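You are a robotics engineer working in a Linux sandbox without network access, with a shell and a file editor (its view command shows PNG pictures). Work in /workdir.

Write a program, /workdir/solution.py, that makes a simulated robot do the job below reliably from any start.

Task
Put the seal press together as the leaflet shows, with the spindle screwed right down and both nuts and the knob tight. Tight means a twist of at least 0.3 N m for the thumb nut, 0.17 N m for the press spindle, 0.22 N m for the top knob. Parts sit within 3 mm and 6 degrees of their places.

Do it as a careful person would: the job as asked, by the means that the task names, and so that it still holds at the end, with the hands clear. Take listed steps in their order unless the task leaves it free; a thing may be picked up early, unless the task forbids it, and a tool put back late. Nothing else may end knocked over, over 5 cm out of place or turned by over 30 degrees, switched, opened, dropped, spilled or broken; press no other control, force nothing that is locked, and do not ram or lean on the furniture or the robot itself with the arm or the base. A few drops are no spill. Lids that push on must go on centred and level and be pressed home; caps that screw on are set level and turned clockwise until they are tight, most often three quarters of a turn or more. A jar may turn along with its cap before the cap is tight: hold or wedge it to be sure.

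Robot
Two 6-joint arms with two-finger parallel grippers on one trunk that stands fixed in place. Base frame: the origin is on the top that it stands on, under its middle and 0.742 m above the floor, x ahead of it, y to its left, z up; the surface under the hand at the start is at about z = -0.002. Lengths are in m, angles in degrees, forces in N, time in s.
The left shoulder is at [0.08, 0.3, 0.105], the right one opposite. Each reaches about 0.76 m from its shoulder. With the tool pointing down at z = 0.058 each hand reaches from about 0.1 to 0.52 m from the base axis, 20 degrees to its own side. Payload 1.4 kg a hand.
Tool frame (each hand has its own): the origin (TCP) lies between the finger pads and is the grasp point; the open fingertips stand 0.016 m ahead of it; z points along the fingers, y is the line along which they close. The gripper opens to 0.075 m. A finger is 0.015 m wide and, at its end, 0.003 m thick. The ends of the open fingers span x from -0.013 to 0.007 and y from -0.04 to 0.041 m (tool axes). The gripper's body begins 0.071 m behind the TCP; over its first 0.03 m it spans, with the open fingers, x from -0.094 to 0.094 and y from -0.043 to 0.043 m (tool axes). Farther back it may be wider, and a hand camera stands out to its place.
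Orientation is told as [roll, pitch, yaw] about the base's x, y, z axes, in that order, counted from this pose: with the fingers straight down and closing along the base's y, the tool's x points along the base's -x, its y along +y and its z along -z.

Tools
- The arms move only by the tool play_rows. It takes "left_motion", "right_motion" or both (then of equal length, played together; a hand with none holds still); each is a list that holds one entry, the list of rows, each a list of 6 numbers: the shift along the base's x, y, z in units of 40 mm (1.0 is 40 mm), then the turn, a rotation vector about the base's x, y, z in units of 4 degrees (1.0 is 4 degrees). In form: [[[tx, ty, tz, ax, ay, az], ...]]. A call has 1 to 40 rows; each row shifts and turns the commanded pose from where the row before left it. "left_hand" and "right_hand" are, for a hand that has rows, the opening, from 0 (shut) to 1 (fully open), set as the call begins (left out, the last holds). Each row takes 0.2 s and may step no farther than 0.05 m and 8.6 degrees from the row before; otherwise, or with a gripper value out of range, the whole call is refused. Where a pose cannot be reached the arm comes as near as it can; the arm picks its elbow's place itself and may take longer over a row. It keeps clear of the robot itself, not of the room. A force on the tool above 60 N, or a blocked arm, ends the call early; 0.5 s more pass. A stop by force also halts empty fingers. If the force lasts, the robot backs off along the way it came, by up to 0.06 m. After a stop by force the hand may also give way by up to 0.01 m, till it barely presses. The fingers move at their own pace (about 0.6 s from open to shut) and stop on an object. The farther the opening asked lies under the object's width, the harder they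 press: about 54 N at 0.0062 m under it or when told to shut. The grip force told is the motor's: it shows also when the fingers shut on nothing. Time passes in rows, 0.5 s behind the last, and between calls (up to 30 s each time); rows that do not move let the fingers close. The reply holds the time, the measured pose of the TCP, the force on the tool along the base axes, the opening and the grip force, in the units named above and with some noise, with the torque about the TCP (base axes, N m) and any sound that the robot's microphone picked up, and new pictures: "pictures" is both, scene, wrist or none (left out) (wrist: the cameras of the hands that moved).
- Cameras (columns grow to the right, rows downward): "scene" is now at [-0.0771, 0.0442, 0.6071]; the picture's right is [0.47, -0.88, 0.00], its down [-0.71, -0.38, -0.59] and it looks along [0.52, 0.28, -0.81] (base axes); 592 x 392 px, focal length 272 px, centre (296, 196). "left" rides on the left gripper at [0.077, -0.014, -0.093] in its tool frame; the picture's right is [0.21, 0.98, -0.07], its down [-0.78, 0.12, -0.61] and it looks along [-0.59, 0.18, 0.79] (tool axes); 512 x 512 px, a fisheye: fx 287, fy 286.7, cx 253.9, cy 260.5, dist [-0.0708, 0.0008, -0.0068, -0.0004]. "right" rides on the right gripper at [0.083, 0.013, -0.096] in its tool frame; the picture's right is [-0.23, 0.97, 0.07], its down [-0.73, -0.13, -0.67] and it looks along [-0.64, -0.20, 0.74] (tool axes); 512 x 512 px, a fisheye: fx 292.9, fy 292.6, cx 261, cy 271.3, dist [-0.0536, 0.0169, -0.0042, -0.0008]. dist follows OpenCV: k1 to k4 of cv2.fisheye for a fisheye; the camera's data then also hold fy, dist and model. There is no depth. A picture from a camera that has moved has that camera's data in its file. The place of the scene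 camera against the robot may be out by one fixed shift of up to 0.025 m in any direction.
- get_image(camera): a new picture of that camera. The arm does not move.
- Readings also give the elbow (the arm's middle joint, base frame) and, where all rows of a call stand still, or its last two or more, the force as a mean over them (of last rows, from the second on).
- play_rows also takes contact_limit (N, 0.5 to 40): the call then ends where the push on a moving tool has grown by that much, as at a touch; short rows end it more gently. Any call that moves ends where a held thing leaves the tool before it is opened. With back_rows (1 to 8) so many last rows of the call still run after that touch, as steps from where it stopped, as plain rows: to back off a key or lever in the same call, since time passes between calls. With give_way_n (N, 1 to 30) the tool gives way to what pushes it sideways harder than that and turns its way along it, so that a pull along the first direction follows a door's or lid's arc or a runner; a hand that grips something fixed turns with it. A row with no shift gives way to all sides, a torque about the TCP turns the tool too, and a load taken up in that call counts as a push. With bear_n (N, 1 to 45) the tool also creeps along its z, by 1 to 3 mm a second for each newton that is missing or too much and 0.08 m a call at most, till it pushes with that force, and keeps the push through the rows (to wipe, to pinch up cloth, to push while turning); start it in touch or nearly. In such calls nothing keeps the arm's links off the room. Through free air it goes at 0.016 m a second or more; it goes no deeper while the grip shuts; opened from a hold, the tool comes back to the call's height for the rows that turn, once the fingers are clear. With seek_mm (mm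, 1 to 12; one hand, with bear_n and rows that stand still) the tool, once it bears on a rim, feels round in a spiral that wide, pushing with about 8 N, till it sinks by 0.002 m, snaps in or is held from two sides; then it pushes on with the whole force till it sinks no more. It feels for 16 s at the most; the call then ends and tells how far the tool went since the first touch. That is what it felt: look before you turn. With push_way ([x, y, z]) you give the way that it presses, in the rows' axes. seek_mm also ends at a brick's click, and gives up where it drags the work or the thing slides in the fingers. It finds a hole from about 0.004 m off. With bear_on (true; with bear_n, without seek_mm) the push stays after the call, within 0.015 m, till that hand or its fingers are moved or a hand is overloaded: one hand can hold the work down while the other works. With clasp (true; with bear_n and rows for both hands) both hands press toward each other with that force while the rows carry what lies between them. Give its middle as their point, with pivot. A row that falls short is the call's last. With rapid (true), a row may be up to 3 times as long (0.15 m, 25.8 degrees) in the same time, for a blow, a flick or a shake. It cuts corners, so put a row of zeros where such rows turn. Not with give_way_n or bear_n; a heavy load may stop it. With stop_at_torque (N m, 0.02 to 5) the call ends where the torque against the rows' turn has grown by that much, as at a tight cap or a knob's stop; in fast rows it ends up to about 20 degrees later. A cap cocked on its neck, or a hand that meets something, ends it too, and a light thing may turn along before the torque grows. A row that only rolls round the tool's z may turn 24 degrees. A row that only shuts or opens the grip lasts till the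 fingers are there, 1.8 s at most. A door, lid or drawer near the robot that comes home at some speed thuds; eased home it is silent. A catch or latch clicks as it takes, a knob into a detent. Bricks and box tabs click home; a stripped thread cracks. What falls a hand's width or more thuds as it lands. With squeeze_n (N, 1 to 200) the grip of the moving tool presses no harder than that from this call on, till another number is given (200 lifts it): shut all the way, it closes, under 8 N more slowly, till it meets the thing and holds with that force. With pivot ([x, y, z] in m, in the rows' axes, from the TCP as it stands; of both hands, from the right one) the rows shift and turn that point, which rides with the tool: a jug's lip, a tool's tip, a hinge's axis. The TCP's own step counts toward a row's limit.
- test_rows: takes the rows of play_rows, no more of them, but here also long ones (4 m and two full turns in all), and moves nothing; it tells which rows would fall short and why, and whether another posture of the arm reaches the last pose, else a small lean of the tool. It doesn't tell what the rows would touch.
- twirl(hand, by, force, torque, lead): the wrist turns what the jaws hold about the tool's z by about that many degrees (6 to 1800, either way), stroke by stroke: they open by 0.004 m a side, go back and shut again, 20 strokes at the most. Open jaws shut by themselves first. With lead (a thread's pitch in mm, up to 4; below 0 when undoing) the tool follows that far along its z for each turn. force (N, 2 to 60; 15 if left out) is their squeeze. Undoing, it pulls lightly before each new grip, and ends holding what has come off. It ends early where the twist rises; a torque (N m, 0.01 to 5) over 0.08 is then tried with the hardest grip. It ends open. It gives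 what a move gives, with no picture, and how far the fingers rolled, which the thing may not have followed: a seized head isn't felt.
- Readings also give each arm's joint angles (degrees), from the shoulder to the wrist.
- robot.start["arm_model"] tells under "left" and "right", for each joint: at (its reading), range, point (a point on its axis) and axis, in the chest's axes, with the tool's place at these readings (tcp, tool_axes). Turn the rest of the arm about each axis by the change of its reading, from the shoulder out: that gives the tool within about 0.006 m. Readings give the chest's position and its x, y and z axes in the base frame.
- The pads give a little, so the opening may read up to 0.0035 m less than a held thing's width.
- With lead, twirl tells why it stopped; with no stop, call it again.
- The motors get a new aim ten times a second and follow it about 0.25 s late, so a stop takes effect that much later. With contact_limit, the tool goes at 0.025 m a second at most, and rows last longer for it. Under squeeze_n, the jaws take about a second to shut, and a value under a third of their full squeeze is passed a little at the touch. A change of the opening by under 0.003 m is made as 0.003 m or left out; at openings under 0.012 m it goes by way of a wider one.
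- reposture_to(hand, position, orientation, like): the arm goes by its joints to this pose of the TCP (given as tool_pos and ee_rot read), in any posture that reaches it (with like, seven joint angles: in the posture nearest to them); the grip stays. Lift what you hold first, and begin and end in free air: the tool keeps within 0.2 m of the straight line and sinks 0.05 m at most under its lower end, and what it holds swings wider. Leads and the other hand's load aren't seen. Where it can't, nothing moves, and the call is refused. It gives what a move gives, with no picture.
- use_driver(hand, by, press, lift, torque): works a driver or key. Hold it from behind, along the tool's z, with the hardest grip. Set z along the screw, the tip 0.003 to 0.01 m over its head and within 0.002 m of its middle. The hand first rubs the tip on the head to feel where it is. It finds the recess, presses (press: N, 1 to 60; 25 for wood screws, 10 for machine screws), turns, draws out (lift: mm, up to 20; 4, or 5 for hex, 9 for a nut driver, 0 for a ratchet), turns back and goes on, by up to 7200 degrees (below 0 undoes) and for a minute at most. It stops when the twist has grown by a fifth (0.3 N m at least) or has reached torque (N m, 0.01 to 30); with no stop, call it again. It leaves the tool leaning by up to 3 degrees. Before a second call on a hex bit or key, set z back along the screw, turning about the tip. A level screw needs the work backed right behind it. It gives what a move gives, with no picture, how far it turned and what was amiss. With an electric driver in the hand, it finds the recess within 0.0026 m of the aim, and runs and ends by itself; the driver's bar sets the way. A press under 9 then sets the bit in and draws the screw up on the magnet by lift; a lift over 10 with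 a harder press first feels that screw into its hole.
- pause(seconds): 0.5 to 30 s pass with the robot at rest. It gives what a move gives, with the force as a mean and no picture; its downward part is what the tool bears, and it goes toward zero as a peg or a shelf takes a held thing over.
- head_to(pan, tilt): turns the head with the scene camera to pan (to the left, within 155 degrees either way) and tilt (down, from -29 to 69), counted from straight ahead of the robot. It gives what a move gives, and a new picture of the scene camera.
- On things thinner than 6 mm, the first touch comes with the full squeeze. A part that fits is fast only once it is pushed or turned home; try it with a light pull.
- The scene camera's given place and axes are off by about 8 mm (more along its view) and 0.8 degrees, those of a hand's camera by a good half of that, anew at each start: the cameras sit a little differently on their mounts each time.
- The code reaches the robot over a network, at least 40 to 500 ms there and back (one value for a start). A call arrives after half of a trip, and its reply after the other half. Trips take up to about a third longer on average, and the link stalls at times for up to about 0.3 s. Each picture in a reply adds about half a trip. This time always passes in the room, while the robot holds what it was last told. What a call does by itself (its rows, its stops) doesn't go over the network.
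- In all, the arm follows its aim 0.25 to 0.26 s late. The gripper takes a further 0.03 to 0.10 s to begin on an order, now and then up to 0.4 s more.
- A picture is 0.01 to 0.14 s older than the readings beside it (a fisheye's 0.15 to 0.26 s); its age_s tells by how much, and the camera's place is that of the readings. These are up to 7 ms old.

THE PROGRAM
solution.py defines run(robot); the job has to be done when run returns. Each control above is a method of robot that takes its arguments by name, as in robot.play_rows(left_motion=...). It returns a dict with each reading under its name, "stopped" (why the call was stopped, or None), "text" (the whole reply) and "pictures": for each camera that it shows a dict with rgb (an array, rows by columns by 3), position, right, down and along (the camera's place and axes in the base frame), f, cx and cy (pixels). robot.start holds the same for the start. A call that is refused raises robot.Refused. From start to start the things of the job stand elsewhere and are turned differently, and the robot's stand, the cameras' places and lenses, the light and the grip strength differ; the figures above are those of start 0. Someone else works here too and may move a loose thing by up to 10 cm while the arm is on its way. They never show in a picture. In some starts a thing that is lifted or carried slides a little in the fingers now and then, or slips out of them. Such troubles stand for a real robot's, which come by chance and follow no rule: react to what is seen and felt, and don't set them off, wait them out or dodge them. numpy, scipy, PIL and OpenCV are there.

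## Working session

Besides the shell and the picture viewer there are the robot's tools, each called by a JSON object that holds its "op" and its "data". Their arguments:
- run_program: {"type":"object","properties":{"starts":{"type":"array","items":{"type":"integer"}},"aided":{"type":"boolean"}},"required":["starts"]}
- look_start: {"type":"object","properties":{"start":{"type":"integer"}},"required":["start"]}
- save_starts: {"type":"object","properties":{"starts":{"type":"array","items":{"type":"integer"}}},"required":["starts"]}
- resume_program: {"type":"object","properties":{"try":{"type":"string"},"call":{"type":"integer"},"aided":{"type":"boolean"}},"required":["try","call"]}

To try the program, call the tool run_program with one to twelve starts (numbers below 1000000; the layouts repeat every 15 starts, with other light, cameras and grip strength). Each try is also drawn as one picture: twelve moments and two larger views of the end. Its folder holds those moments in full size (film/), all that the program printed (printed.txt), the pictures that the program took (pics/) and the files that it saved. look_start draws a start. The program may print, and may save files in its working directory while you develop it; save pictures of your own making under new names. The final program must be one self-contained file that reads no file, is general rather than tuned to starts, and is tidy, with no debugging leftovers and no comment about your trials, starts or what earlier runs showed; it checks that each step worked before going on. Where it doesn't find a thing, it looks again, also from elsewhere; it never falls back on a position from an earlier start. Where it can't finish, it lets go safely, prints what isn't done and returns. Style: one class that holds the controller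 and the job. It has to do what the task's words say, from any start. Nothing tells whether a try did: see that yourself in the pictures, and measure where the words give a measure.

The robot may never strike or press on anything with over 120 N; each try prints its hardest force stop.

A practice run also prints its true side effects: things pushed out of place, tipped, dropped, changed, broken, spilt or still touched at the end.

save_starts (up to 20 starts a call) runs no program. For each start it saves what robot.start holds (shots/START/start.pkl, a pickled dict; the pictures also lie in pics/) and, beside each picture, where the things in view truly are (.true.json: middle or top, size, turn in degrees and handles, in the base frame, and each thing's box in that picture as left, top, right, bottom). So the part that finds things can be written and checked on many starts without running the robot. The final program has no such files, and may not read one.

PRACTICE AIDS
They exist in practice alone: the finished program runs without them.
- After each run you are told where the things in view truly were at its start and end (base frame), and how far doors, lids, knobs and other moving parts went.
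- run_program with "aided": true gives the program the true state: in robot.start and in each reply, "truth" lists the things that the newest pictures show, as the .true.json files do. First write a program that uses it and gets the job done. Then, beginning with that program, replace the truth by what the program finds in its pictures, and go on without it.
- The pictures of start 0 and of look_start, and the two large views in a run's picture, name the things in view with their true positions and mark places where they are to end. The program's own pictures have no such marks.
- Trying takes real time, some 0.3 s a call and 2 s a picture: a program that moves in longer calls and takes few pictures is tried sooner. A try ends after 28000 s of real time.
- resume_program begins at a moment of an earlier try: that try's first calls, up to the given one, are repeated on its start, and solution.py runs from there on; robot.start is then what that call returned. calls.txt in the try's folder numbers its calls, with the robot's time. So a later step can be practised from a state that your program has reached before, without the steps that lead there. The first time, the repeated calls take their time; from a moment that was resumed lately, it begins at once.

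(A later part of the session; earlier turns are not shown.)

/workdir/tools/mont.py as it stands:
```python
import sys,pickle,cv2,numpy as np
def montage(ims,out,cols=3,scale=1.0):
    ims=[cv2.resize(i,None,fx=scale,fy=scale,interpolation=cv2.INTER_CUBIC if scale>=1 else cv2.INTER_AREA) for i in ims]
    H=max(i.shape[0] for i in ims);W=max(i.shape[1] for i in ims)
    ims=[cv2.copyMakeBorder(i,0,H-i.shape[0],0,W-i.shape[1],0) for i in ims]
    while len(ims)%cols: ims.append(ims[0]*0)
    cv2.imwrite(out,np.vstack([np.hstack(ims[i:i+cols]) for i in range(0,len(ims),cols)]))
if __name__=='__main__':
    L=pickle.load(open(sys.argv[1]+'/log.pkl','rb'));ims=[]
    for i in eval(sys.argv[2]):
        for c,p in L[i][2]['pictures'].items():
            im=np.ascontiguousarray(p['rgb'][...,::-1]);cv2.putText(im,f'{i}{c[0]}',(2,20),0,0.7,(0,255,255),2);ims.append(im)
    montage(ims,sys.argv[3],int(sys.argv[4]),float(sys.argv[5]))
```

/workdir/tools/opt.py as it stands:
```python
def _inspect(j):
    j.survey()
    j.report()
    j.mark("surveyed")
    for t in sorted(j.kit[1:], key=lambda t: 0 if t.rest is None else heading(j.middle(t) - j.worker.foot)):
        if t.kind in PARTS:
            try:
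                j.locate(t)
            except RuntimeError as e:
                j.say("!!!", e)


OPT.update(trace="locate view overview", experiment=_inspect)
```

```bash
cd /workdir && cat src/60_find.py
```

```text
    # ------------------------------------------------------------ finding things

    def open_table(self, picture):
        """The mask of where the picture shows the table, or things on it that aren't found yet."""
        mask, eye, backdrop = picture["free"].copy(), self.camera(picture), self.leaflet_and_wall()
        ways = sight_lines(picture, np.c_[columns, rows]) @ eye[:3, :3].T
        points = eye[:3, 3] - ways * eye[2, 3] / np.minimum(ways[:, 2:], -1e-3)
        mask[rows, columns] = self.within(points, 0.85) & (room_between(points[:, None], 0, backdrop[1:]) > 0)
        blot(mask, picture, self.furniture + backdrop[:1], inverse(eye), 2)
        return blot(mask, picture, self.solids(thing for thing in self.kit if thing.found), inverse(eye), 1)

    def within(self, points, reach):
        return (np.min([norm(points[:, :2] - arm.foot[:2]) for arm in self.arms], 0) < reach) & (points[:, 0] > -0.12)

    def resting(self, kind, face, points, spins):
        """Poses of a thing that lies on that face with its middle over these points."""
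        rest = turn(Y, face * DEG) @ shift(z=-MIDDLES[kind] * self.size)
        height = self.mean[self.table_slot][0] - min(part.corners[:, 2].min() for part in moved(SHAPES[kind], rest, self.size))
        height += 5.5 * self.mm * (kind == "spindle" and face == 0)
        if kind != "base":
            on_base = (np.abs(carry(inverse(self.place(self.base)), points)[:, :2]) < np.array([110, 45]) * self.mm).all(1)
            height = height + 14.7 * self.mm * on_base
        return shift(points[:, 0], points[:, 1], height) @ turn(Z, spins) @ rest

    def guesses(self, kind, face, picture, maps, points):
        """The few places among these points where the colours look most like that thing, each with the points tested."""
        lean = turn(Y, face * DEG) @ shift(z=-MIDDLES[kind])
        core, probes = ({paint: carry(inverse(lean), tops) for paint, tops in top_points(moved(SHAPES[kind], lean), *extent).items()}
                        for extent in ((0.04 if kind == "base" else 0.021, 10), (0.2, 48)))

        def score(marks, spots, spin):
            frames = inverse(self.camera(picture)) @ self.resting(kind, face, spots, spin)
            return paint_shares(picture, maps, marks, rescaled(frames, 1 / self.size)).prod(0) ** (1 / len(marks))
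        likely = points[np.argsort(-score(core, points, 0))[:1000]]
        spins = [0] if kind in ROUND and face != 90 else np.arange(0, 360 if face else 180, 7.5) * DEG
        scores = np.array([score(probes, likely, spin) for spin in spins])
        for _ in range(4):
            spin, index = np.unravel_index(scores.argmax(), scores.shape)
            for flip in (0, np.pi)[:(scores[spin, index] > 0.3) * (1 + (face == 90))]:
                yield self.resting(kind, face, likely[[index]], spins[spin] + flip)[0], probes
            scores[:, norm(likely - likely[index]) < 0.025] = 0

    def judge(self, kind, picture, maps, free, place, probes):
        """How strongly the picture shows such a thing near that place (0 if it doesn't), with the place and the fit."""
        self.stand_in.kind = kind
        self.expect(self.stand_in, place, (5, 5, 3, 1.5, 1.5, 12 if kind in ROUND else 6))
        view, own = self.view_of(self.stand_in, picture), np.zeros(len(self.mean), bool)
        own[self.stand_in.slot] = own[self.size_slot] = True
        fit = self.match(picture, SHAPES[kind], lambda state: view(np.where(own, state, self.mean)), free)
        if fit is None or fit.shown < 0.6 or fit.length.sum() < 20:
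            return 0, place, fit
        fit.colour = paint_shares(picture, maps, probes, fit.frame[None])[1:].min()
        score = fit.score - (place[2, 2] < 0.9 and kind != "spindle") * 12 / fit.length.sum()
        return (score > FAINT.get(kind, 0.7) and fit.colour > 0.22 / score) * score ** 3 * fit.colour * fit.shown, place, fit

    def discover(self, picture, things):
        """Looks for these things in a picture: anywhere, or round where they last were. The spindle stands only in its block."""
        free, eye = self.open_table(picture), self.camera(picture)
        if free.sum() < 2000:
            return
        maps = paint_maps(picture, free, 0.08 * picture["f"] / eye[2, 3])
        points = np.array(list(product(np.arange(-0.1, 0.85, 0.004), np.arange(-0.9, 0.9, 0.004), [0.015])))
        points = points[self.within(points, 0.75) & (norm(points - eye[:3, 3]) < (1.7 if picture["arm"] else 2) * eye[2, 3])]
        hints = cv2.dilate(np.max([maps[paint] for paint in PAINTS if paint != "polish"], 0) * free, np.ones((5, 5)))
        pixels = project(picture, carry(inverse(eye), points)).round().astype(int).clip(0, np.subtract(free.shape[::-1], 1))
        hints = hints[pixels[:, 1], pixels[:, 0]]
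        points = points[np.argsort(-hints)[:min(np.count_nonzero(hints > 0.25), 20000)]]
        for thing in things:
            trials = [(0, None, None)]
            for face in FACES.get(thing.kind, (0,)):
                mask, spots = free, points if thing.rest is None else points[norm(points - self.middle(thing)) < 0.15]
                if (thing.kind, face) == ("spindle", 0):
                    mask, spots = picture["free"], np.array([self.middle(block) for block in self.things if block.kind == "block"])
                shown = {paint: values * mask for paint, values in maps.items()}
                if len(spots):
                    trials += [self.judge(thing.kind, picture, shown, mask, *guess)
                               for guess in self.guesses(thing.kind, face, picture, shown, spots)]
            merit, place, fit = max(trials, key=lambda trial: trial[0])
            if merit:
                self.welcome(thing, place, picture, fit)
                blot(free, picture, self.solids([thing]), inverse(self.camera(picture)), 1)

    def welcome(self, thing, place, picture, fit):
        """Takes a thing as found, and gives up smaller ones that were only a piece of it."""
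        self.expect(thing, place, (60, 60, 0, 0, 0, 20) if thing is self.base else (60, 60, 1.5, 1.5, 1.5, 20))
        thing.found = self.take_in(thing, picture, fit)
        for other in self.things:
            if (KIT.index(other.kind) > KIT.index(thing.kind) and not other.fitted
                    and room_between(self.middle(other)[None, None], 0, self.solids([thing]))[0] < 0.003):
                other.found = False

    def review(self, picture):
        self.sight_all(picture, 0.3 if picture["arm"] else 2)
        if not all(thing.found for thing in self.kit):
            self.discover(picture, [thing for thing in self.kit if not thing.found])

    # ------------------------------------------------------------ viewpoints

    def overview(self, pan):
        for arm in self.arms:
            self.park(arm)
        self.call("head_to", pan=pan, tilt=53)
        return self.develop(self.reply["pictures"]["scene"])

    def view(self, arm, point, height, roll=0, tilt=0):
        """A picture of a point from about that height above it, with the hand turned about so."""
        bearing = heading(point - arm.foot)
        rolls, tilts, backs, ups = np.array(list(product(np.arange(-100, 101, 25) * DEG, np.arange(0, 46, 15) * DEG,
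                                                         (-0.1, -0.04, 0, 0.05, 0.1, 0.2), (0, 0.04)))).T
        frames = shift(*point) @ shift(z=height + ups) @ turn(Z, bearing) @ shift(-backs)
        tools = frames @ turn(Y, -tilts) @ turn(Z, rolls) @ DOWN
        postures = self.posture(arm, tools)
        sights = unit(carry(inverse(tools), [point])[:, 0] - arm.lens[:3, 3])
        cost = (np.abs(rolls - roll) + np.abs(tilts - tilt) + 4 * np.abs(backs) + 5 * ups
                + 8 * np.maximum(norm(sights - unit(np.array([-0.3, 0, 1]))) - 0.2, 0))
        cost[joint_room(postures) < 2 * DEG] = np.inf
        order = np.argsort(cost)[:min(100, np.isfinite(cost).sum())]
        margin = 0.02 if arm.trained else 0.035
        clear = order[self.clearance(arm, postures[order], self.obstacles(arm), FULL_OPENING) > margin] if len(order) else []
        if not len(clear):
            raise RuntimeError("there is no place to look from")
        self.travel(arm, postures[clear[0]], None if arm.held else FULL_OPENING)
        return self.look(arm)

    def arm_for(self, point):
        """The working arm, unless the point is much nearer to the other and far from it."""
        return min(self.arms, key=lambda arm: max(norm((point - arm.foot)[:2]), 0.64 * (arm is not self.worker)))

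    def train(self, arm):
        """Learns an arm's errors from views of the base."""
        for roll, tilt in () if arm.trained else ((0, 0), (-75, 0), (-50, 30), (25, 30), (75, 0)):
            picture = self.view(arm, self.middle(self.base), 0.16, roll * DEG, tilt * DEG)
            self.sight_fingers(picture)
            self.sight_all(picture)
        arm.trained = True

    def lookouts(self, hint):
        """Pictures from more and more places, beginning round a point."""
        spots = [carry(shift(*arm.foot[:2]) @ turn(Z, bearing * DEG), X * radius)
                 for arm, radius, bearing in product(self.arms, (0.2, 0.52), (-45, 0, 45))]
        for count, point in enumerate([hint, *sorted(spots, key=lambda spot: norm(spot - hint))]):
            if count % 4 == 1:
                yield self.overview((0, 20, -20)[count // 4])
            with suppress(RuntimeError):
                yield self.view(self.arm_for(point), point, 0.16, (0, 50, -50)[count % 3] * DEG)

    def survey(self):
        """Finds the base, the leaflet and the loose things, and gets to know the arm that is nearer to the base."""
        for pan in (0, 25, -25, 0):
            picture = self.overview(pan)
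            self.discover(picture, [self.base])
            if self.base.found:
                break
            self.base.rest = None
        else:
            raise RuntimeError("the base of the press is not to be seen")
        self.place_leaflet(picture)
        self.discover(picture, self.kit[1:])
        self.worker = min(self.arms, key=lambda arm: norm(arm.foot - self.middle(self.base)))
        self.train(self.worker)
        self.place_leaflet(picture)
        pictures = self.lookouts(self.tool(self.worker, self.worker.parking)[:3, 3] * [1, 1, 0])
        while len(self.things) < len(self.kit) and (picture := next(pictures, None)):
            self.review(picture)

    def place_leaflet(self, picture):
        """Finds the leaflet, and takes the room behind it as walled off."""
        base = self.place(self.base)
        facing = turn(Z, np.pi * (base[:2, 1] @ (base - self.camera(picture))[:2, 3] < 0))
        front, width = find_leaflet(picture, inverse(self.camera(picture)) @ base @ facing)
        corners = [(x, y, z) for x in (-500, 500) for y, z in ((0, 0), (0, 15), (360, 632), (460, 0))]
        wall = box("wall", 4000, 2000, -100, 1500, 0, 1000 + (front[1, 3] + 0.45 * width) / MM, 500)
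        self.backdrop = moved([solid("paper", corners, 40)], facing @ front, width) + moved([wall], facing)

    def locate(self, thing):
        """Finds a loose part, and makes sure of it from close by."""
        pictures = self.lookouts(self.middle(self.base if thing.rest is None else thing) * [1, 1, 0])
        for attempt in range(20):
            if thing.found or attempt == 0 and thing.rest is not None:
                point, thing.found = self.middle(thing), False
                arm = self.arm_for(point)
                self.train(arm)
                self.review(self.view(arm, point, 0.09, (0, 50, -50)[attempt % 3] * DEG))
                if thing.found and norm(self.middle(thing) - point) < 0.05:
                    return
            if not thing.found and (picture := next(pictures, None)):
                thing.rest = thing.rest if attempt < 1 else None
                self.review(picture)
        raise RuntimeError(f"the {thing.kind} is not to be found")
```

```bash
cd /workdir && sed -n 1,240p src/70_job.py
```

```text
    # ------------------------------------------------------------ choosing a grasp

    def grasp(self, kind, spins, tilts):
        """Poses of the tool on a part, in the part's axes."""
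        height = PARTS[kind].grip * self.mm + 0.002 * np.abs(np.sin(2 * tilts)) * (np.abs(tilts) < 47 * DEG)
        return shift(z=height) @ turn(Z, spins) @ turn(Y, -tilts) @ DOWN @ shift(z=-0.008)

    def grasps(self, kind, place):
        """The grasps that come from above on a part at that place, with level jaws, and their tilts against its axis."""
        up = place[2, :3]
        spins = heading(up) + np.arange(24) * 15 * DEG if kind in ROUND else (0, np.pi)
        spins, tilts = np.array(list(product(spins, np.arange(-24, 24) * 7.5 * DEG))).T
        grasps = self.grasp(kind, spins, tilts)
        good = (grasps[:, :3, 2] @ up < -np.cos(47 * DEG)) & (np.abs(grasps[:, :3, 1] @ up) < 0.2)
        return grasps[good], tilts[good]

    def rate(self, arm, tools, lifts, width, *spared):
        """A cost for each pose at which to grip or let go, coming from that far off."""
        low, high = self.posture(arm, tools), self.posture(arm, pose(position=lifts) @ tools)
        slack = np.minimum(joint_room(low), joint_room(high))
        cost = np.where(slack > 0, np.abs(low[:, 5]) + np.maximum(4 - slack / DEG, 0) / 2, np.inf)
        good = np.flatnonzero(slack > 0)
        if len(good):
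            *obstacles, table = self.obstacles(arm, *spared)
            room = room_between(*self.body(arm, [*low[good], *high[good]], width), obstacles).reshape(2, -1).min(0)
            cost[good] += np.where(room > 0, np.maximum(0.012 - room, 0) / 0.003, np.inf)
            cost[good] += np.where(room_between(*self.body(arm, low[good], width), [table]) > -0.001, 0, np.inf)
        return cost

    def lifts(self, kind, places, grasps):
        """The way by which the hand comes and goes: along the fingers, but straight up from the spindle's block."""
        standing = (places[..., 2, 2:3] > 0.7) & (kind == "spindle")
        return np.where(standing, 0.04 * Z, 0.035 * unit(0.5 * Z - (places @ grasps)[..., :3, 2]))

    def rate_grasps(self, arm, thing, places, grasps):
        width = PARTS[thing.kind].width * self.mm + 0.014
        return self.rate(arm, places @ grasps, self.lifts(thing.kind, places, grasps), width, thing)

    def seats(self, kind, x):
        """The poses, in the base's axes, in which a part may go home."""
        centre, spins = [x * self.mm, 0], np.arange(24) * 15 * DEG if kind in ROUND else np.array([0, np.pi])
        for host in self.things:
            if host.fitted and host.kind == HOSTS.get(kind):
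                place = inverse(self.place(self.base)) @ self.place(host)
                centre, spins = carry(place, Z * 0.04)[:2], spins + wrap(heading(place[:, 0]), np.pi / 2)
        return shift(*centre, PARTS[kind].seat * self.mm) @ turn(Z, spins)

    def rate_seats(self, thing, seats, grasp):
        arm, part, tools = self.worker, PARTS[thing.kind], self.place(self.base) @ seats @ grasp
        cost = self.rate(arm, tools, Z * ((part.gates[0] - part.seat) * self.mm + 0.01), part.width * self.mm + 0.01, thing)
        if part.pitch:
            return np.max([np.roll(cost, step) for step in range(9)], 0)
        return cost + 12 * norm((seats @ grasp @ arm.lens)[:, :2, 3])

    def choose_grasp(self, thing, place, x):
        """The best grasp by which the working arm can take a part at that place and also fit it, if there is one."""
        grasps, tilts = self.grasps(thing.kind, place)
        cost = self.rate_grasps(self.worker, thing, place, grasps) + np.abs(tilts) / (8 * DEG)
        seats, best, least = self.seats(thing.kind, x), None, np.inf
        while cost.min(initial=np.inf) < least:
            index = cost.argmin()
            total = cost[index] + self.rate_seats(thing, seats, grasps[index]).min()
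            if total < least:
                best, least = grasps[index], total
            cost[tilts == tilts[index]] = np.inf
        return best

    # ------------------------------------------------------------ taking a part

    def seize(self, arm, thing, grasp):
        part, lift = PARTS[thing.kind], self.lifts(thing.kind, self.place(thing), grasp)
        self.travel(arm, self.posture(arm, shift(*lift) @ self.place(thing) @ grasp), FULL_OPENING)
        for share in (0.9, 0.6, 0.6):
            self.settle(arm, shift(*share * lift) @ self.place(thing) @ grasp, -unit(lift))
            self.expect(thing, self.place(thing), (2, 2, 1, 0.3, 0.3, 1))
            if not self.sight(thing, self.look(arm)):
                raise RuntimeError(f"the {thing.kind} is not where it was")
            if share < 0.9 and norm(np.cross(unit(lift), (self.tool(arm) - self.place(thing) @ grasp)[:3, 3])) < 0.003:
                break
        self.grip(arm, part.width * self.mm + 0.014)
        self.slide(arm, self.place(thing) @ grasp, 0.15)
        place = self.place(thing)
        if (self.tool(arm) - place @ grasp)[2, 3] > 0.004:
            raise RuntimeError(f"the fingers met something at the {thing.kind}")
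        self.grip(arm, 0, part.squeeze)
        hold, planned = inverse(self.tool(arm)) @ place, inverse(grasp)
        pivot = Z * part.grip * self.mm
        rotation = (turn(Y, gap(grasp, inverse(hold))[4] * -1) @ planned)[:3, :3]
        arm.held = thing
        self.expect(thing, self.tool(arm) @ pose(rotation, carry(hold, pivot) * [1, 0, 1] - rotation @ pivot), np.zeros(6))
        self.check_grip(arm)

    def take(self, arm, thing, grasp):
        self.seize(arm, thing, grasp)
        self.slide(arm, shift(*self.lifts(thing.kind, self.place(thing), grasp)) @ self.tool(arm))
        arm.aim = arm.joints
        self.sight_load(arm, self.look(arm))

    def holds(self, arm):
        return abs(arm.width + 0.0012 - PARTS[arm.held.kind].width * self.mm) < 0.004

    def check_grip(self, arm):
        if not self.holds(arm):
            raise RuntimeError(f"the {arm.held.kind} is not in the fingers")

    def sight_load(self, arm, picture):
        """Finds how the part sits in the fingers, also if it has slid."""
        self.check_grip(arm)
        for spread in ((0.7, 0.7, 0.7, 0.5, 0.5 if arm.held.kind in ROUND else 1.5, 0.5), (4, 1, 4, 1, 5, 1)):
            self.expect(arm.held, self.place(arm.held), spread)
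            if self.sight(arm.held, picture):
                return
        raise RuntimeError(f"the {arm.held.kind} sits badly in the fingers")

    def let_go(self, arm, fitted, lift=0.04):
        thing, place = arm.held, self.place(arm.held)
        self.grip(arm, arm.width + 0.012)
        arm.held, thing.fitted = None, fitted
        self.expect(thing, place, (1.5, 1.5, 1.5, 1, 1, 1))
        self.rise(arm, lift)

    # ------------------------------------------------------------ getting a part to where it can be taken

    def free_places(self, arm, thing, face):
        """Places near the base where an arm might lay a part down on that face, the handiest first."""
        spins, *spots = np.array(list(product(np.arange(0, 360, 30) * DEG, *[np.arange(-0.3, 0.31, 0.025)] * 2))).T
        places = self.resting(thing.kind, face, self.middle(self.base) + np.c_[(*spots, 0 * spins)], spins)
        working, own = (norm(places[:, :2, 3] - side.foot[:2]) for side in (self.worker, arm))
        good = (np.hypot(*spots) < 0.32) & (np.abs(working - 0.33) < 0.14) & (own < 0.52) & (places[:, 0, 3] > 0.08)
        points = carry(places[good], np.vstack([part.points[::12] for part in SHAPES[thing.kind]]) * self.size)
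        room = room_between(points, 0, self.obstacles(arm, thing)[:-1])
        cost = np.abs(working - 0.33)[good] + 0.3 * norm(places[good, :3, 3] - self.middle(thing)) - 10 * room
        return places[good][np.argsort(np.where(room > 0.012, cost, np.inf))[:min(np.count_nonzero(room > 0.012), 200)]]

    def places_for(self, arm, thing, places, grasp):
        """Those of the places at which that grasp can let go from above."""
        places = places[(places @ grasp)[:, 2, 2] < -np.cos(47 * DEG)]
        cost = self.rate_grasps(arm, thing, places, grasp) + np.arange(len(places)) / 50 if len(places) else np.zeros(0)
        return places[np.argsort(cost)[:np.isfinite(cost).sum()]]

    def put_down(self, arm, place):
        spot = inverse(self.place(self.base)) @ place
        self.travel(arm, np.clip(self.posture(arm, self.hand_for(arm, shift(z=0.025) @ spot)), *LIMITS))
        self.check_grip(arm)
        self.hover(arm, shift(z=0.008) @ spot, 0.005, 0)
        self.sink(arm, spot[2, 3] - 0.008)
        self.let_go(arm, False)

    def staging(self, thing, x):
        """An arm, a grasp and a place on the table that bring a part nearer to being taken for fitting, if there are any."""
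        place = self.place(thing)
        grasps, tilts = self.grasps(thing.kind, place)
        upside_down = place[2, 2] < -0.7
        for arm in (self.worker, self.other(self.worker)):
            cost = self.rate_grasps(arm, thing, place, grasps) + np.abs(tilts) / (15 * DEG)
            places = self.free_places(arm, thing, 90 if upside_down or thing.kind == "spindle" else 0)
            for index in np.argsort(cost)[:min(np.isfinite(cost).sum(), 6)]:
                for goal in self.places_for(arm, thing, places, grasps[index])[:8]:
                    if upside_down or self.choose_grasp(thing, goal, x) is not None:
                        return arm, grasps[index], goal
        return None

    def rake(self, thing):
        """Draws a part toward the nearer arm, with the shut fingers hooked over its far edge."""
        arm, place = self.arm_for(self.middle(thing)), self.place(thing)
        ends = (0,) if thing.kind in ROUND else (-0.045, 0.045)
        ends, veers, beyond, tilts, rolls = np.array(list(product(
            ends, (-0.5, 0, 0.5), (0.025, 0.035, 0.05, 0.065), np.arange(0, 56, 11) * DEG, np.array([-90, 0, 90]) * DEG))).T
        hooks = carry(place, ends[:, None] * X)
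        frames = shift(*hooks[:, :2].T, self.mean[self.table_slot][0] + 0.007) @ turn(Z, heading(hooks - arm.foot) + veers)
        tools = frames @ shift(beyond) @ turn(Y, -tilts) @ turn(Z, rolls) @ DOWN @ shift(z=-0.014)
        pulls = -frames[:, :3, 0] * (0.03 + beyond[:, None])
        cost = self.rate(arm, tools, 0.045 * Z, 0) + self.rate(arm, tools, pulls, 0, thing) + 4 * tilts + np.abs(veers)
        cost -= 100 * room_between((hooks + 0.01 * Z + pulls)[:, None], 0.03, self.obstacles(arm, thing)[:-1])
        best = cost.argmin()
        if not np.isfinite(cost[best]):
            raise RuntimeError(f"the {thing.kind} is out of reach")
        self.travel(arm, self.posture(arm, shift(z=0.045) @ tools[best]), 0)
        self.slide(arm, tools[best], 0.2)
        self.slide(arm, shift(*pulls[best]) @ tools[best], 0.15)
        self.rise(arm, 0.045)

    def fetch(self, thing, x):
        """Takes a part into the working hand so that it can be fitted."""
        for _ in range(8):
            self.locate(thing)
            grasp = self.choose_grasp(thing, self.place(thing), x)
            if grasp is not None:
                return self.take(self.worker, thing, grasp)
            arm, grasp, goal = self.staging(thing, x) or (None,) * 3
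            if arm is None:
                self.rake(thing)
            else:
                self.train(arm)
                self.sight_all(self.view(arm, self.middle(thing), 0.09))
                self.take(arm, thing, grasp)
                self.put_down(arm, goal)
        raise RuntimeError(f"the {thing.kind} can't be taken")

    # ------------------------------------------------------------ fitting a part

    def hand_for(self, arm, spot):
        """The pose of the tool that puts what it holds at a pose given in the base's axes."""
        return self.place(self.base) @ spot @ inverse(self.place(arm.held)) @ self.tool(arm)

    def spot(self, thing):
        return inverse(self.place(self.base)) @ self.place(thing)

    def hover(self, arm, spot, tolerance, looks):
        """Brings the held part to a pose given in the base's axes."""
        for attempt in range(looks + 2):
            self.settle(arm, self.hand_for(arm, spot))
            if attempt < looks:
                picture = self.look(arm)
                self.sight_load(arm, picture)
                self.sight_all(picture, 0.22)
            miss = gap(spot, self.spot(arm.held))
            if norm(miss[:2]) + (0 if arm.held.kind in ROUND else 0.03 * abs(miss[5])) < tolerance * (1 + attempt / 4):
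                break
        arm.friction = self.reply[arm.hand + "_force"][2]

    def push(self, arm):
        """How hard the hand presses down, beyond what it read in free air."""
        return self.reply[arm.hand + "_force"][2] - arm.friction

    def lower(self, arm, height, stride=0.08):
        """Aims the held part straight at a height over the base's foot, and tells how far it stays above that."""
        aim = self.tool(arm, arm.aim)
        lead = aim[2, 3] - self.tool(arm)[2, 3]
        self.slide(arm, shift(z=height - self.spot(arm.held)[2, 3] - lead) @ aim, stride)
        return self.spot(arm.held)[2, 3] - height

    def sink(self, arm, goal, step=0.002):
        """Lowers the held part step by step to a height, and tells whether nothing held it up."""
        start = self.spot(arm.held)[2, 3]
        heights = np.linspace(start, goal, max(int((start - goal) / step), 0) + 2)[1:]
        return all(self.lower(arm, height, 25 * step) < 0.003 and self.push(arm) < 6 for height in heights)

    def stir(self, arm, radius, twist):
```

```bash
cd /workdir && sed -n 241,470p src/70_job.py
```

```text
        """Moves the held part round in a small circle and to and fro about its axis."""
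        phase = np.linspace(0, 2 * np.pi, 10)[1:]
        size = np.r_[np.ones(8), 0] * radius
        centre = shift(*self.middle(arm.held))
        moves = shift(size * np.cos(phase), size * np.sin(phase)) @ centre @ turn(Z, twist * np.sin(phase)) @ inverse(centre)
        self.follow(arm, self.posture(arm, moves @ self.tool(arm, arm.aim)))

    def pass_gate(self, arm, seat, gate):
        """Gets the held part past a rim at that height, by light taps round where the cameras show it."""
        for attempt, offset in enumerate(SEARCH):
            self.hover(arm, shift(*offset, gate + 0.004 - seat[2, 3]) @ seat, 0.7 * MM, (2, 1, 0, 0)[attempt % 4])
            self.sink(arm, gate - 0.005)
            if self.spot(arm.held)[2, 3] > gate - 0.003:
                self.stir(arm, 0.8 * MM, (8 if arm.held.kind == "fly arm" else 1) * DEG)
                self.sink(arm, gate - 0.005)
            if self.spot(arm.held)[2, 3] < gate - 0.003:
                return
            self.lower(arm, gate + 0.004)
            arm.aim = arm.joints
        raise RuntimeError(f"the {arm.held.kind} does not go on")

    def push_home(self, arm, seat):
        for _ in range(4):
            if self.sink(arm, seat[2, 3] + 0.003, 0.006):
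                self.sink(arm, seat[2, 3] - 0.005)
            if self.spot(arm.held)[2, 3] < seat[2, 3] + 0.002:
                return
            self.stir(arm, 0.8 * MM, 1 * DEG)
        raise RuntimeError(f"the {arm.held.kind} does not go home")

    def fit(self, thing, x):
        arm, part, seats = self.worker, PARTS[thing.kind], self.seats(thing.kind, x)
        seat = seats[self.rate_seats(thing, seats, inverse(self.place(thing)) @ self.tool(arm)).argmin()]
        above = shift(z=(part.gates[0] - part.seat) * self.mm + 0.012) @ seat
        self.travel(arm, np.clip(self.posture(arm, self.hand_for(arm, above)), *LIMITS))
        picture = self.look(arm)
        self.sight_load(arm, picture)
        self.sight_all(picture, 0.22)
        if part.pitch:
            self.start_thread(arm, seat, part.gates[0] * self.mm)
        else:
            for gate in part.gates:
                self.pass_gate(arm, seat, gate * self.mm)
            self.push_home(arm, seat)
        self.let_go(arm, True, 0.03)

    # ------------------------------------------------------------ screwing

    def arc(self, arm, thing, tool, angles):
        """Postures that turn a pose of the tool about a part's axis, and follow its thread."""
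        centre = shift(*self.place(thing)[:3, 3])
        lead = shift(z=angles * PARTS[thing.kind].pitch * MM / (2 * np.pi))
        return self.posture(arm, lead @ centre @ turn(Z, angles) @ inverse(centre) @ tool)

    def sweep(self, arm, thing, tool):
        """The angles, falling, through which that pose of the tool can be turned about a part."""
        angles = np.arange(48, -49, -1) * 5 * DEG
        postures = self.arc(arm, thing, tool, angles)
        room = room_between(*self.body(arm, postures, PARTS[thing.kind].width * self.mm + 0.012), self.obstacles(arm, thing))
        bad = (joint_room(postures) < DEG) | (room < 0.001) | (norm(np.gradient(postures, axis=0)) > 15 * DEG)
        run = np.cumsum(bad)
        return angles[(run == run[48]) & ~bad & ~bad[48]]

    def stroke(self, arm, thing, tool, angles, stride=1.7, **options):
        return self.follow(arm, spread_rows([arm.aim, *self.arc(arm, thing, tool, angles)], stride), rapid=True, **options)

    def is_fast(self, arm):
        """Pulls lightly on the held part."""
        rest = self.spot(arm.held)[2, 3]
        for lift in np.arange(1, 8, 1.5) * MM:
            self.lower(arm, rest + lift)
            if self.push(arm) < -12:
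                self.lower(arm, rest)
                return True
        return False

    def start_thread(self, arm, seat, gate):
        """Sets the held part on its thread and turns it till a light pull shows that it has caught."""
        thing = arm.held
        for offset in SEARCH:
            self.hover(arm, shift(*offset, gate + 0.004 - seat[2, 3]) @ seat, 0.7 * MM, 2)
            self.sink(arm, seat[2, 3])
            tool = self.tool(arm, arm.aim)
            angles = self.sweep(arm, thing, tool)
            self.stroke(arm, thing, tool, np.r_[0, angles[angles < 0]], 1, stop_at_torque=0.25)
            if self.is_fast(arm):
                return
            self.lower(arm, gate + 0.004)
            arm.aim = arm.joints
        raise RuntimeError(f"the {thing.kind} does not catch its thread")

    def screw_down(self, thing):
        """Turns a part that has caught its thread, stroke by stroke, till it is tight."""
        arm, part = self.worker, PARTS[thing.kind]
        upright = shift(*self.place(thing)[:3, 3]) @ turn(Z, heading(self.middle(thing) - arm.foot))
        spins, tilts = np.array(list(product((0, -70, 70), (0, 6, 12, 18, 24, 30)))).T * DEG
        options = [(tool, self.sweep(arm, thing, tool), tilt) for tool, tilt in zip(upright @ self.grasp(thing.kind, spins, tilts), tilts)]
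        tool, angles, _ = max(options, key=lambda option: len(option[1]) - option[2] / (2 * DEG))
        opening = part.width * self.mm + 0.012
        self.travel(arm, np.clip(self.posture(arm, tool @ shift(z=-0.03)), *LIMITS), opening)
        self.slide(arm, tool, 0.2)
        now, turned, drags, tight = 0, 0, [0.05], False
        while turned < 10 * 2 * np.pi and not tight:
            self.stroke(arm, thing, tool, angles[angles >= now][::-1])
            arm.aim = arm.joints
            self.grip(arm, 0, 25)
            start = heading(self.tool(arm)[:, 1])
            free = self.stroke(arm, thing, tool, angles, stop_at_torque=0.2)
            drags += [self.twist(arm)] * free
            self.grip(arm, opening)
            swept = (start - heading(self.tool(arm)[:, 1]) + 0.2) % (2 * np.pi) - 0.2
            now, turned = angles[0] - swept, turned + max(swept, 3)
            tool = shift(z=-swept * part.pitch * MM / (2 * np.pi)) @ tool
            if not free:
                now, tight = self.tighten(thing, tool, now, angles, np.median(drags) + part.twist)
        self.slide(arm, self.tool(arm) @ shift(z=-0.03))
        if not tight:
            raise RuntimeError(f"the {thing.kind} does not get tight")

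    def twist(self, arm):
        return self.reply[arm.hand + "_ft_torque"][2]

    def tighten(self, thing, tool, now, angles, needed):
        """Turns on in small steps with the hardest grip, till the twist is well over what is needed or the pads slip.
        Tells the angle reached and whether the part is tight."""
        arm, start, twists = self.worker, min(angles[0], angles.mean() + 25 * DEG), []
        self.stroke(arm, thing, tool, np.linspace(now, start, 12))
        arm.aim = arm.joints
        self.grip(arm, 0)
        for now in angles[angles < start][:14]:
            self.follow(arm, self.arc(arm, thing, tool, np.array([now])))
            twists.append(self.twist(arm) - needed)
            if np.count_nonzero(np.array(twists) > 0.25) > 1 or twists[-1] > 0.4:
                break
        self.grip(arm, arm.width + 0.013)
        return now, max(twists) > 0.08

    def find_square(self, spindle):
        """Learns how the square of the spindle has come to stand."""
        vote = 0
        for roll in (-60, -20, 20, 60):
            picture = self.view(self.worker, self.middle(spindle), 0.05, roll * DEG, 15 * DEG)
            self.sight_all(picture)
            vote += square_vote(picture, rescaled(inverse(self.camera(picture)) @ self.place(spindle), 1 / self.size))
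        self.expect(spindle, self.place(spindle) @ turn(Z, np.angle(vote) / 4), (0.3, 0.3, 0.5, 0.2, 0.2, 0))

    # ------------------------------------------------------------ the job

    def height_on_seat(self, thing, x):
        """How far above its seat the cameras show a part to sit, or None if it isn't on there."""
        part, seats = PARTS[thing.kind], self.seats(thing.kind, x)
        if thing.rest is None or norm((self.spot(thing) - seats[0])[:2, 3]) > 0.02:
            return None
        spot, thing.fitted, thing.found = self.spot(thing), True, True
        seat = seats[norm(gap(spot, seats)[:, 3:]).argmin()]
        heights = sorted(np.arange(0, part.gates[0] - part.seat, 4) * self.mm, key=lambda height: abs(seat[2, 3] + height - spot[2, 3]))
        for roll in (0, 60, -60):
            picture = self.view(self.worker, self.middle(thing), 0.05, roll * DEG, 15 * DEG)
            self.sight(self.base, picture)
            for height in dict.fromkeys([*heights[:4], 0]):
                self.expect(thing, self.place(self.base) @ shift(z=height) @ seat, (1, 1, 2, 1, 1, 1.5))
                if self.sight(thing, picture):
                    return (self.spot(thing) - seat)[2, 3]
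        thing.fitted = thing.found = False
        self.expect(thing, self.place(self.base) @ shift(seat[0, 3]), np.zeros(6))
        return None

    def recover(self):
        """Frees the hands after any trouble: lays down what they hold, and lifts them."""
        for arm in self.arms:
            thing, arm.aim = arm.held, arm.joints
            if thing and arm.width > 0.008:
                with suppress(RuntimeError):
                    spot, grasp = self.spot(thing), inverse(self.place(thing)) @ self.tool(arm)
                    self.rise(arm, max(0.12 * self.size * (norm(spot[:2, 3]) < 0.08) - spot[2, 3], 0.02))
                    places = self.free_places(arm, thing, 90 if thing.kind == "spindle" else 0)
                    for place in self.places_for(arm, thing, places, grasp)[:1]:
                        self.put_down(arm, place)
            if arm.held:
                self.let_go(arm, False)
                thing.found = False
                self.expect(thing, shift(z=-self.spot(thing)[2, 3]) @ self.place(thing), np.zeros(6))
            elif self.clearance(arm, [arm.joints], self.obstacles(arm))[0] < 0.015:
                self.grip(arm, arm.width + 0.012)
                self.rise(arm, 0.04)

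    def step(self, kind, x):
        """Fits one part, and begins anew after any trouble."""
        thing = min((thing for thing in self.kit if thing.kind == kind and not thing.fitted),
                    key=lambda thing: 1 if thing.rest is None else norm(self.middle(thing) - self.middle(self.base)))
        for attempt in range(8):
            try:
                if self.height_on_seat(thing, x) is None:
                    self.fetch(thing, x)
                    self.fit(thing, x)
                    if PARTS[kind].pitch and self.height_on_seat(thing, x) is None:
                        raise RuntimeError(f"the {kind} has not stayed on its thread")
                if PARTS[kind].pitch:
                    self.screw_down(thing)
                    self.expect(thing, self.place(self.base) @ self.seats(kind, x)[0], (1, 1, 2, 0.3, 0.3, 0))
                height = self.height_on_seat(thing, x)
                if height is None or height > 0.003:
                    raise RuntimeError(f"the {kind} does not sit home")
                if kind == "spindle":
                    self.find_square(thing)
                return
            except RuntimeError as trouble:
                print(f"Trouble: {trouble}.")
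                self.recover()
        raise RuntimeError(f"the {kind} could not be fitted")

    def work(self):
        try:
            if self.worker is None:
                self.survey()
            for step in STEPS[len(self.done):]:
                self.step(*step)
                self.done.append(step)
            print("The seal press is put together.")
        except RuntimeError as trouble:
            print(f"Stopped: {trouble}. Not fitted:", ", ".join(kind for kind, _ in STEPS[len(self.done):]))
        for arm in self.arms:
            with suppress(RuntimeError):
                self.park(arm)


def run(robot):
    SealPress(robot).work()
```

```bash
cd /workdir && cat tools/dev.py tools/off.py tools/show.py tools/lg.sh
```

```text
# ================================================================ development only
import glob, json, os, pickle, sys, time, traceback
cv2.setNumThreads(1)
np.set_printoptions(suppress=True, linewidth=200, precision=2)
NAMES = {"counter die": "die", "spring sleeve": "sleeve", "die plate": "plate", "press bridge": "bridge", "thumb nut": "nut",
         "press spindle": "spindle", "fly arm": "fly arm", "top knob": "knob", "spindle block": "block"}
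U6 = np.array([MM] * 3 + [DEG] * 3)


def shelve(index, reply):
    os.makedirs("my", exist_ok=True)
    for camera, p in reply["pictures"].items():
        if "rgb" in p:
            p["file"] = os.path.abspath(f"my/{index}_{camera}.png")
            cv2.imwrite(p["file"], p.pop("rgb")[..., ::-1])


class Dev(SealPress):
    out, log, depth = None, [], 0

    def say(self, *a):
        text = " ".join(map(str, a))
        text = text if "\n" in text else " ".join(text.replace("[ ", "[").replace(" ]", "]").replace(", ", " ").split()).replace("[ ", "[")
        print(f"[{len(Dev.log)} {self.reply.get('time', 0):.0f}s]" + " " * Dev.depth, text, file=Dev.out or sys.stdout, flush=True)

    def call(self, name, **k):
        if Dev.out and Dev.log:
            shelve(len(Dev.log), Dev.log[-1][2])
        super().call(name, **k)
        r = self.reply
        Dev.log.append((name, k, r))
        if r["stopped"]:
            self.say("STOPPED", name, r["stopped"])
        extra = [l for l in r["text"].split("\n") if l.split(":")[0] not in self.robot.start["text"] and "joints allow" not in l and "mean force" not in l and l != r["stopped"] and "stops so far" not in l]
        if extra:
            self.say("TEXT", extra)
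        if os.path.exists("/workdir/STOP"):
            raise KeyboardInterrupt

    def truth_of(self, thing):
        T = [t for t in self.reply.get("truth") or [] if NAMES.get(t["name"]) == thing.kind]
        if not T:
            return ""
        top = max(p.corners[:, 2].max() for p in SHAPES[thing.kind]) * self.size
        c = carry(self.place(thing), [0, 0, top / 2])
        t = min(T, key=lambda t: norm(t["centre"] - c))
        return f"err {((c - t['centre']) / MM).round(1)} true {t['centre']} yaw {t['yaw']} tilt {t['tilt']}"

    def match(self, picture, shape, view, free, around=()):
        self.last_prior = view(self.mean)
        self.last_fit = super().match(picture, shape, view, free, around)
        return self.last_fit

    def sight_fingers(self, picture):
        super().sight_fingers(picture)
        self.say("fingers", self.last_fit and round(self.last_fit.score, 2), round(self.surprise), self.mean[picture["arm"].mount] / U6)

    def sight(self, thing, picture, *a, **k):
        self.surprise, self.last_fit = -1, None
        ok = super().sight(thing, picture, *a, **k)
        f = self.last_fit
        if f is not None:
            held = any(a.held is thing for a in self.arms)
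            self.note(thing, picture, f, ok)
            self.say("see", thing.kind, "held" * held, "OK" if ok else "no", f"sc {f.score:.2f} sh {f.shown:.2f} len {f.length.sum():.0f} d {norm(f.frame[:3, 3]):.2f} chi {self.surprise:.0f}",
                     (gap(self.last_prior, f.frame) / U6).round(1), self.truth_of(thing))
        return ok

    def note(self, thing, picture, f, ok):
        self.reply.setdefault("fits", []).append(dict(
            kind=thing.kind, ok=ok, frame=f.frame, prior=self.last_prior, score=f.score, pixels=f.pixels.astype(np.float32), support=(f.support / f.length).astype(np.float32),
            held=any(a.held is thing for a in self.arms), size=self.size, fitted=thing.fitted, camera=picture["arm"].hand if picture["arm"] else "scene", eye=self.camera(picture),
            free=cv2.imencode(".png", picture["free"])[1],
            around=[(o.kind, rescaled(inverse(self.place(thing)) @ self.place(o), 1 / self.size)) for o in self.things if o is not thing and o.found]))

    def status(self, thing, label=""):
        arm = self.worker
        T = inverse(self.place(self.base)) @ self.place(thing)
        self.say(label, f"w {arm.width / MM:.1f} F {self.reply[arm.hand + '_force']} M {self.reply[arm.hand + '_ft_torque']}",
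                 f"part {(T[:3, 3] / self.mm).round(1)} lag {((arm.aim - arm.joints) / DEG).round(1)} roll {arm.joints[5] / DEG:.0f}", self.truth_of(thing).split("true")[-1])

    def report(self):
        m = self.mean
        B = self.place(self.base)
        self.say("k", round(self.size, 4), "table", m[self.table_slot] / MM, "base", B[:3, 3] / MM, round(heading(B[:, 0]) / DEG, 2))
        for a in self.arms:
            if a.trained:
                self.say(a.hand, "off", m[a.offset] / DEG, "shift", m[a.shift] / MM, "give", m[a.give][1:5] / DEG, "play", m[a.play] / DEG, "mount", m[a.mount] / U6)

    def mark(self, label, prefix="mark"):
        if not Dev.out:
            return
        state = {k: v for k, v in self.__dict__.items() if k not in ("robot", "reply", "last_fit")}
        key = (self.reply["time"], self.reply["left_tool_pos"], self.reply["right_tool_pos"])
        pickle.dump((key, state), open(f"{prefix}_{len(Dev.log):04d}_{label}.pkl", "wb"))
        prefix == "mark" and self.say("=== MARK", label, f"cpu {time.process_time():.0f} wall {time.time() - Dev.t0:.0f}")

    def resume(self):
        r = self.robot.start
        best = []
        for p in glob.glob("/workdir/runs/*_start%s/mark_*.pkl" % os.getcwd().split("start")[-1]):
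            key, state = pickle.load(open(p, "rb"))
            best.append((abs(key[0] - r["time"]) * 1e-4 + norm(np.r_[key[1], key[2]] - np.r_[r["left_tool_pos"], r["right_tool_pos"]]), p))
        e, p = min(best)
        self.say("resumed", p, e)
        self.__dict__.update(pickle.load(open(p, "rb"))[1])
        return p

    def step(self, kind, x):
        self.mark(kind.replace(" ", ""))
        self.report()
        if len(self.done) >= OPT.get("steps", 99):
            raise KeyboardInterrupt
        return super().step(kind, x)

    def judge(self, kind, picture, *a):
        merit, place, fit = super().judge(kind, picture, *a)
        if fit is not None and hasattr(fit, "colour") and fit.score > 0.45:
            self.say("see cand", kind, f"face {np.arccos(place[2, 2].clip(-1, 1)) / DEG:.0f} m {merit:.2f} sc {fit.score:.2f} col {fit.colour:.2f} sh {fit.shown:.2f} len {fit.length.sum():.0f}", (place[:3, 3] / MM).round())
        return merit, place, fit

    def welcome(self, thing, place, picture, fit):
        super().welcome(thing, place, picture, fit)
        self.note(thing, picture, fit, thing.found)
        self.say("FOUND", thing.kind, thing.found, f"face {np.arccos(place[2, 2].clip(-1, 1)) / DEG:.0f} sc {fit.score:.2f} col {fit.colour:.2f} len {fit.length.sum():.0f} chi {self.surprise:.0f}", (self.middle(thing) / MM).round(), self.truth_of(thing))

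    def discover(self, picture, things):
        self.mark("look", "look")
        super().discover(picture, things)
        if not all(t.found for t in things):
            self.say("not found", [t.kind for t in things if not t.found])

    def recover(self):
        self.say("!!! TROUBLE", sys.exc_info()[1], "@", ">".join(f.name for f in traceback.extract_tb(sys.exc_info()[2]) if f.name != "outer"))
        super().recover()
        self.mark("recovered")


def traced(name):
    inner = getattr(Dev, name)

    def outer(self, *a, **k):
        def short(v):
            if isinstance(v, Record):
                return getattr(v, "hand", None) or getattr(v, "kind", "rec")
            if isinstance(v, np.ndarray):
                return str((v[:3, 3] / MM).round(1)) if v.shape == (4, 4) else str((v / DEG).round()) if v.shape == (6,) else str(v.round(3)) if v.size < 6 else f"arr{v.shape}"
            if isinstance(v, (list, tuple)):
                return "(" + ",".join(map(short, v[:4])) + ")"
            return "pic" if isinstance(v, dict) else f"{v:.4f}" if isinstance(v, float) else "fn" if callable(v) else str(v)
        self.say(">", name, *map(short, a), *(f"{n}={short(v)}" for n, v in k.items()))
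        Dev.depth += 1
        try:
            result = inner(self, *a, **k)
        finally:
            Dev.depth -= 1
        arm = next((v for v in a if isinstance(v, Record) and hasattr(v, "hand")), self.worker)
        info = ""
        if arm:
            info = f"w {arm.width / MM:.1f} F {self.reply[arm.hand + '_force']} M {self.reply[arm.hand + '_ft_torque']} tcp {(self.tool(arm)[:3, 3] / MM).round(1)}"
            if arm.held:
                T = inverse(self.place(self.base)) @ self.place(arm.held)
                info += f" part {(T[:3, 3] / self.mm).round(1)} tilt {(T[:2, 2] / DEG).round(1)} yaw {heading(T[:, 0]) / DEG:.1f}"
        thing = arm and (arm.held or next((v for v in a if isinstance(v, Record) and hasattr(v, "kind")), None))
        self.say("<", name, short(result), info, self.truth_of(thing).split("true")[-1] if thing else "")
        return result
    setattr(Dev, name, outer)


OPT = {}
exec(open("/workdir/tools/opt.py").read())
for _name in OPT.get("trace", "").split():
    if hasattr(Dev, _name):
        traced(_name)


def run(robot):
    Dev.out, Dev.t0 = open("dev.txt", "w"), time.time()
    job = Dev.__new__(Dev)
    job.robot, job.reply = robot, robot.start
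    try:
        if robot.start["time"] > 1:
            job.resume()
        else:
            job.__init__(robot)
        if "experiment" in OPT:
            OPT["experiment"](job)
        else:
            job.work()
    except BaseException:
        job.say(traceback.format_exc())
        print(traceback.format_exc()[-300:])
    job.mark("end")
    for index, (name, k, r) in enumerate([("start", {}, robot.start)] + Dev.log):
        shelve(index, r)
    pickle.dump([("start", {}, robot.start)] + Dev.log, open("log.pkl", "wb"))
# offline harness over logged survey runs
from sol import *
import sol
from show import load,rgb
from mont import montage
RUNS=sorted((r.split('/')[-1] for r in glob.glob('/workdir/runs/01[56]_*')),key=lambda r:int(r.split('start')[1]))
class Stub:
    Refused=KeyError
    def __init__(s,L):
        s.L=L
        for n,k,r in L:
            for p in r['pictures'].values():rgb(p)
        s.start=L[0][2]
    def go(s,i):return s.L[i][2]
def job_of(run,cls=SealPress):
    L=load(run) if isinstance(run,str) else [('start',{},pickle.load(open(f'/workdir/shots/{run}/start.pkl','rb')))]
    if not isinstance(run,str):
        L[0][2]['truth']=[t for c in('scene','left','right') for t in json.load(open(f'/workdir/shots/{run}/pics/000_{c}.true.json'))['things']]
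    j=cls(Stub(L));T=[]
    for n,k,r in L:
        for t in r.get('truth') or []:
            if not any(u['name']==t['name'] and norm(np.subtract(u['centre'],t['centre']))<.01 for u in T):T.append(t)
    return j,L,T
def pic(j,i,c=None):
    SealPress.call(j,'go',i=i);c=c or list(j.reply['pictures'])[0]
    return j.develop(j.reply['pictures'][c],None if c=='scene' else j.arms[HANDS.index(c)])
def bgr(p):return np.ascontiguousarray(p['rgb'][...,::-1])
def cheat_base(j,s,p):
    W=pickle.load(open("/workdir/tmp/bases.pkl","rb"))[s%15]
    j.base=j.new_thing("base",shift(W[0,3],W[1,3],j.mean[j.table_slot][0])@turn(Z,heading(W[:,0])),(20,20,0,0,0,3));return j.sight(j.base,p)
def true_pose(t,k):
    kind=NAMES[t['name']];top=max(p.corners[:,2].max() for p in SHAPES[kind])*k
    return kind,shift(*t['centre'])@turn(Z,t['yaw']*DEG)@shift(z=-top/2)
def calibrated(run,ids=(0,6,5,7)):
    j,L,T=job_of(run);s=int(str(run).split('start')[-1]);P=[pic(j,i,'scene') for i in ids]
    k=max([t for t in T if t['name'] in('die plate','press bridge')][0]['size'])/.156
    z=np.median([t['centre'][2]-t['size'][2]/2 for t in T if t['name'] in('counter die','spring sleeve','thumb nut')])
    j.learn(lambda st:np.concatenate([st[...,j.size_slot]-k,st[...,j.table_slot]-z],-1),np.eye(2)*1e-8)
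    cheat_base(j,s,P[0])
    for t in T:
        if t['name'] in NAMES and t['tilt']<10:j.new_thing(*true_pose(t,k),(.3,.3,.3,.1,.1,.3))
    for p in P:
        for t in sorted(j.things,key=lambda t:norm(j.middle(t)-j.middle(j.base))):j.sight(t,p)
    return j,L,T
CAL=pickle.load(open('/workdir/tmp/cal.pkl','rb'))
def known(run):
    import copy
    j,L,T=job_of(run);j.__dict__.update({k:v for k,v in copy.deepcopy(CAL[run]).items() if k not in('robot','reply')});return j,L,T
# show.py run "[ids]" [zoom=1] [crop x,y,w,h or -] [cols] [overlay=1]
import sys,pickle,cv2,numpy as np,glob
from mont import montage
def load(run):
    L=pickle.load(open(glob.glob(f'/workdir/runs/{run}*/log.pkl')[0] if not glob.glob(f'/workdir/runs/{run}/log.pkl') else f'/workdir/runs/{run}/log.pkl','rb'))
    return L
def rgb(p):
    if 'rgb' not in p:p['rgb']=cv2.imdecode(p['png'],1) if 'png' in p else cv2.imread(p['file'])[...,::-1].copy()
    return p['rgb']
def draw(r,c,z=1,box=None,overlay=True):
    p=r['pictures'][c];im=np.ascontiguousarray(rgb(p)[...,::-1]);x,y,w,h=box or (0,0,im.shape[1],im.shape[0])
    im=cv2.resize(im[y:y+h,x:x+w],None,fx=z,fy=z,interpolation=cv2.INTER_CUBIC);im=(255*(im/255.)**0.75).astype(np.uint8)
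    for f in r.get('fits',[]) if overlay else []:
        if f['camera']!=c:continue
        for uv,s in zip(f['pixels'],f['support']):
            u,v=((uv-[x,y]+.5)*z-.5).round().astype(int);cv2.circle(im,(int(u),int(v)),int(z>1.5),(0,255,0) if s>.5 and f['ok'] else (0,255,255) if s>.5 else (255,0,255),-1)
    return im
if __name__=='__main__':
    a=sys.argv+[None]*6;L=load(a[1]);ims=[]
    for i in eval(a[2]):
        for c in L[i][2]['pictures']:
            im=draw(L[i][2],c,float(a[3] or 1),eval(a[4]) if a[4] and a[4]!='-' else None,a[6]!='0');cv2.putText(im,f'{i}{c[0]}',(2,20),0,0.7,(0,255,255),2);ims.append(im)
    montage(ims,'/workdir/tmp/a.png',int(a[5] or 3))
#!/bin/bash
# lg.sh run from to [grep -v pattern] [width]
awk -v a=$2 -v b=$3 '{n=substr($1,2)+0} n>=a && n<=b' /workdir/runs/$1/dev.txt | grep -v " > \|stops so far" | grep -Ev "${4:-see }" | sed 's/ tcp \[[^]]*\]//; s/ None//; s/; the commanded.*//' | cut -c1-${5:-170}
```

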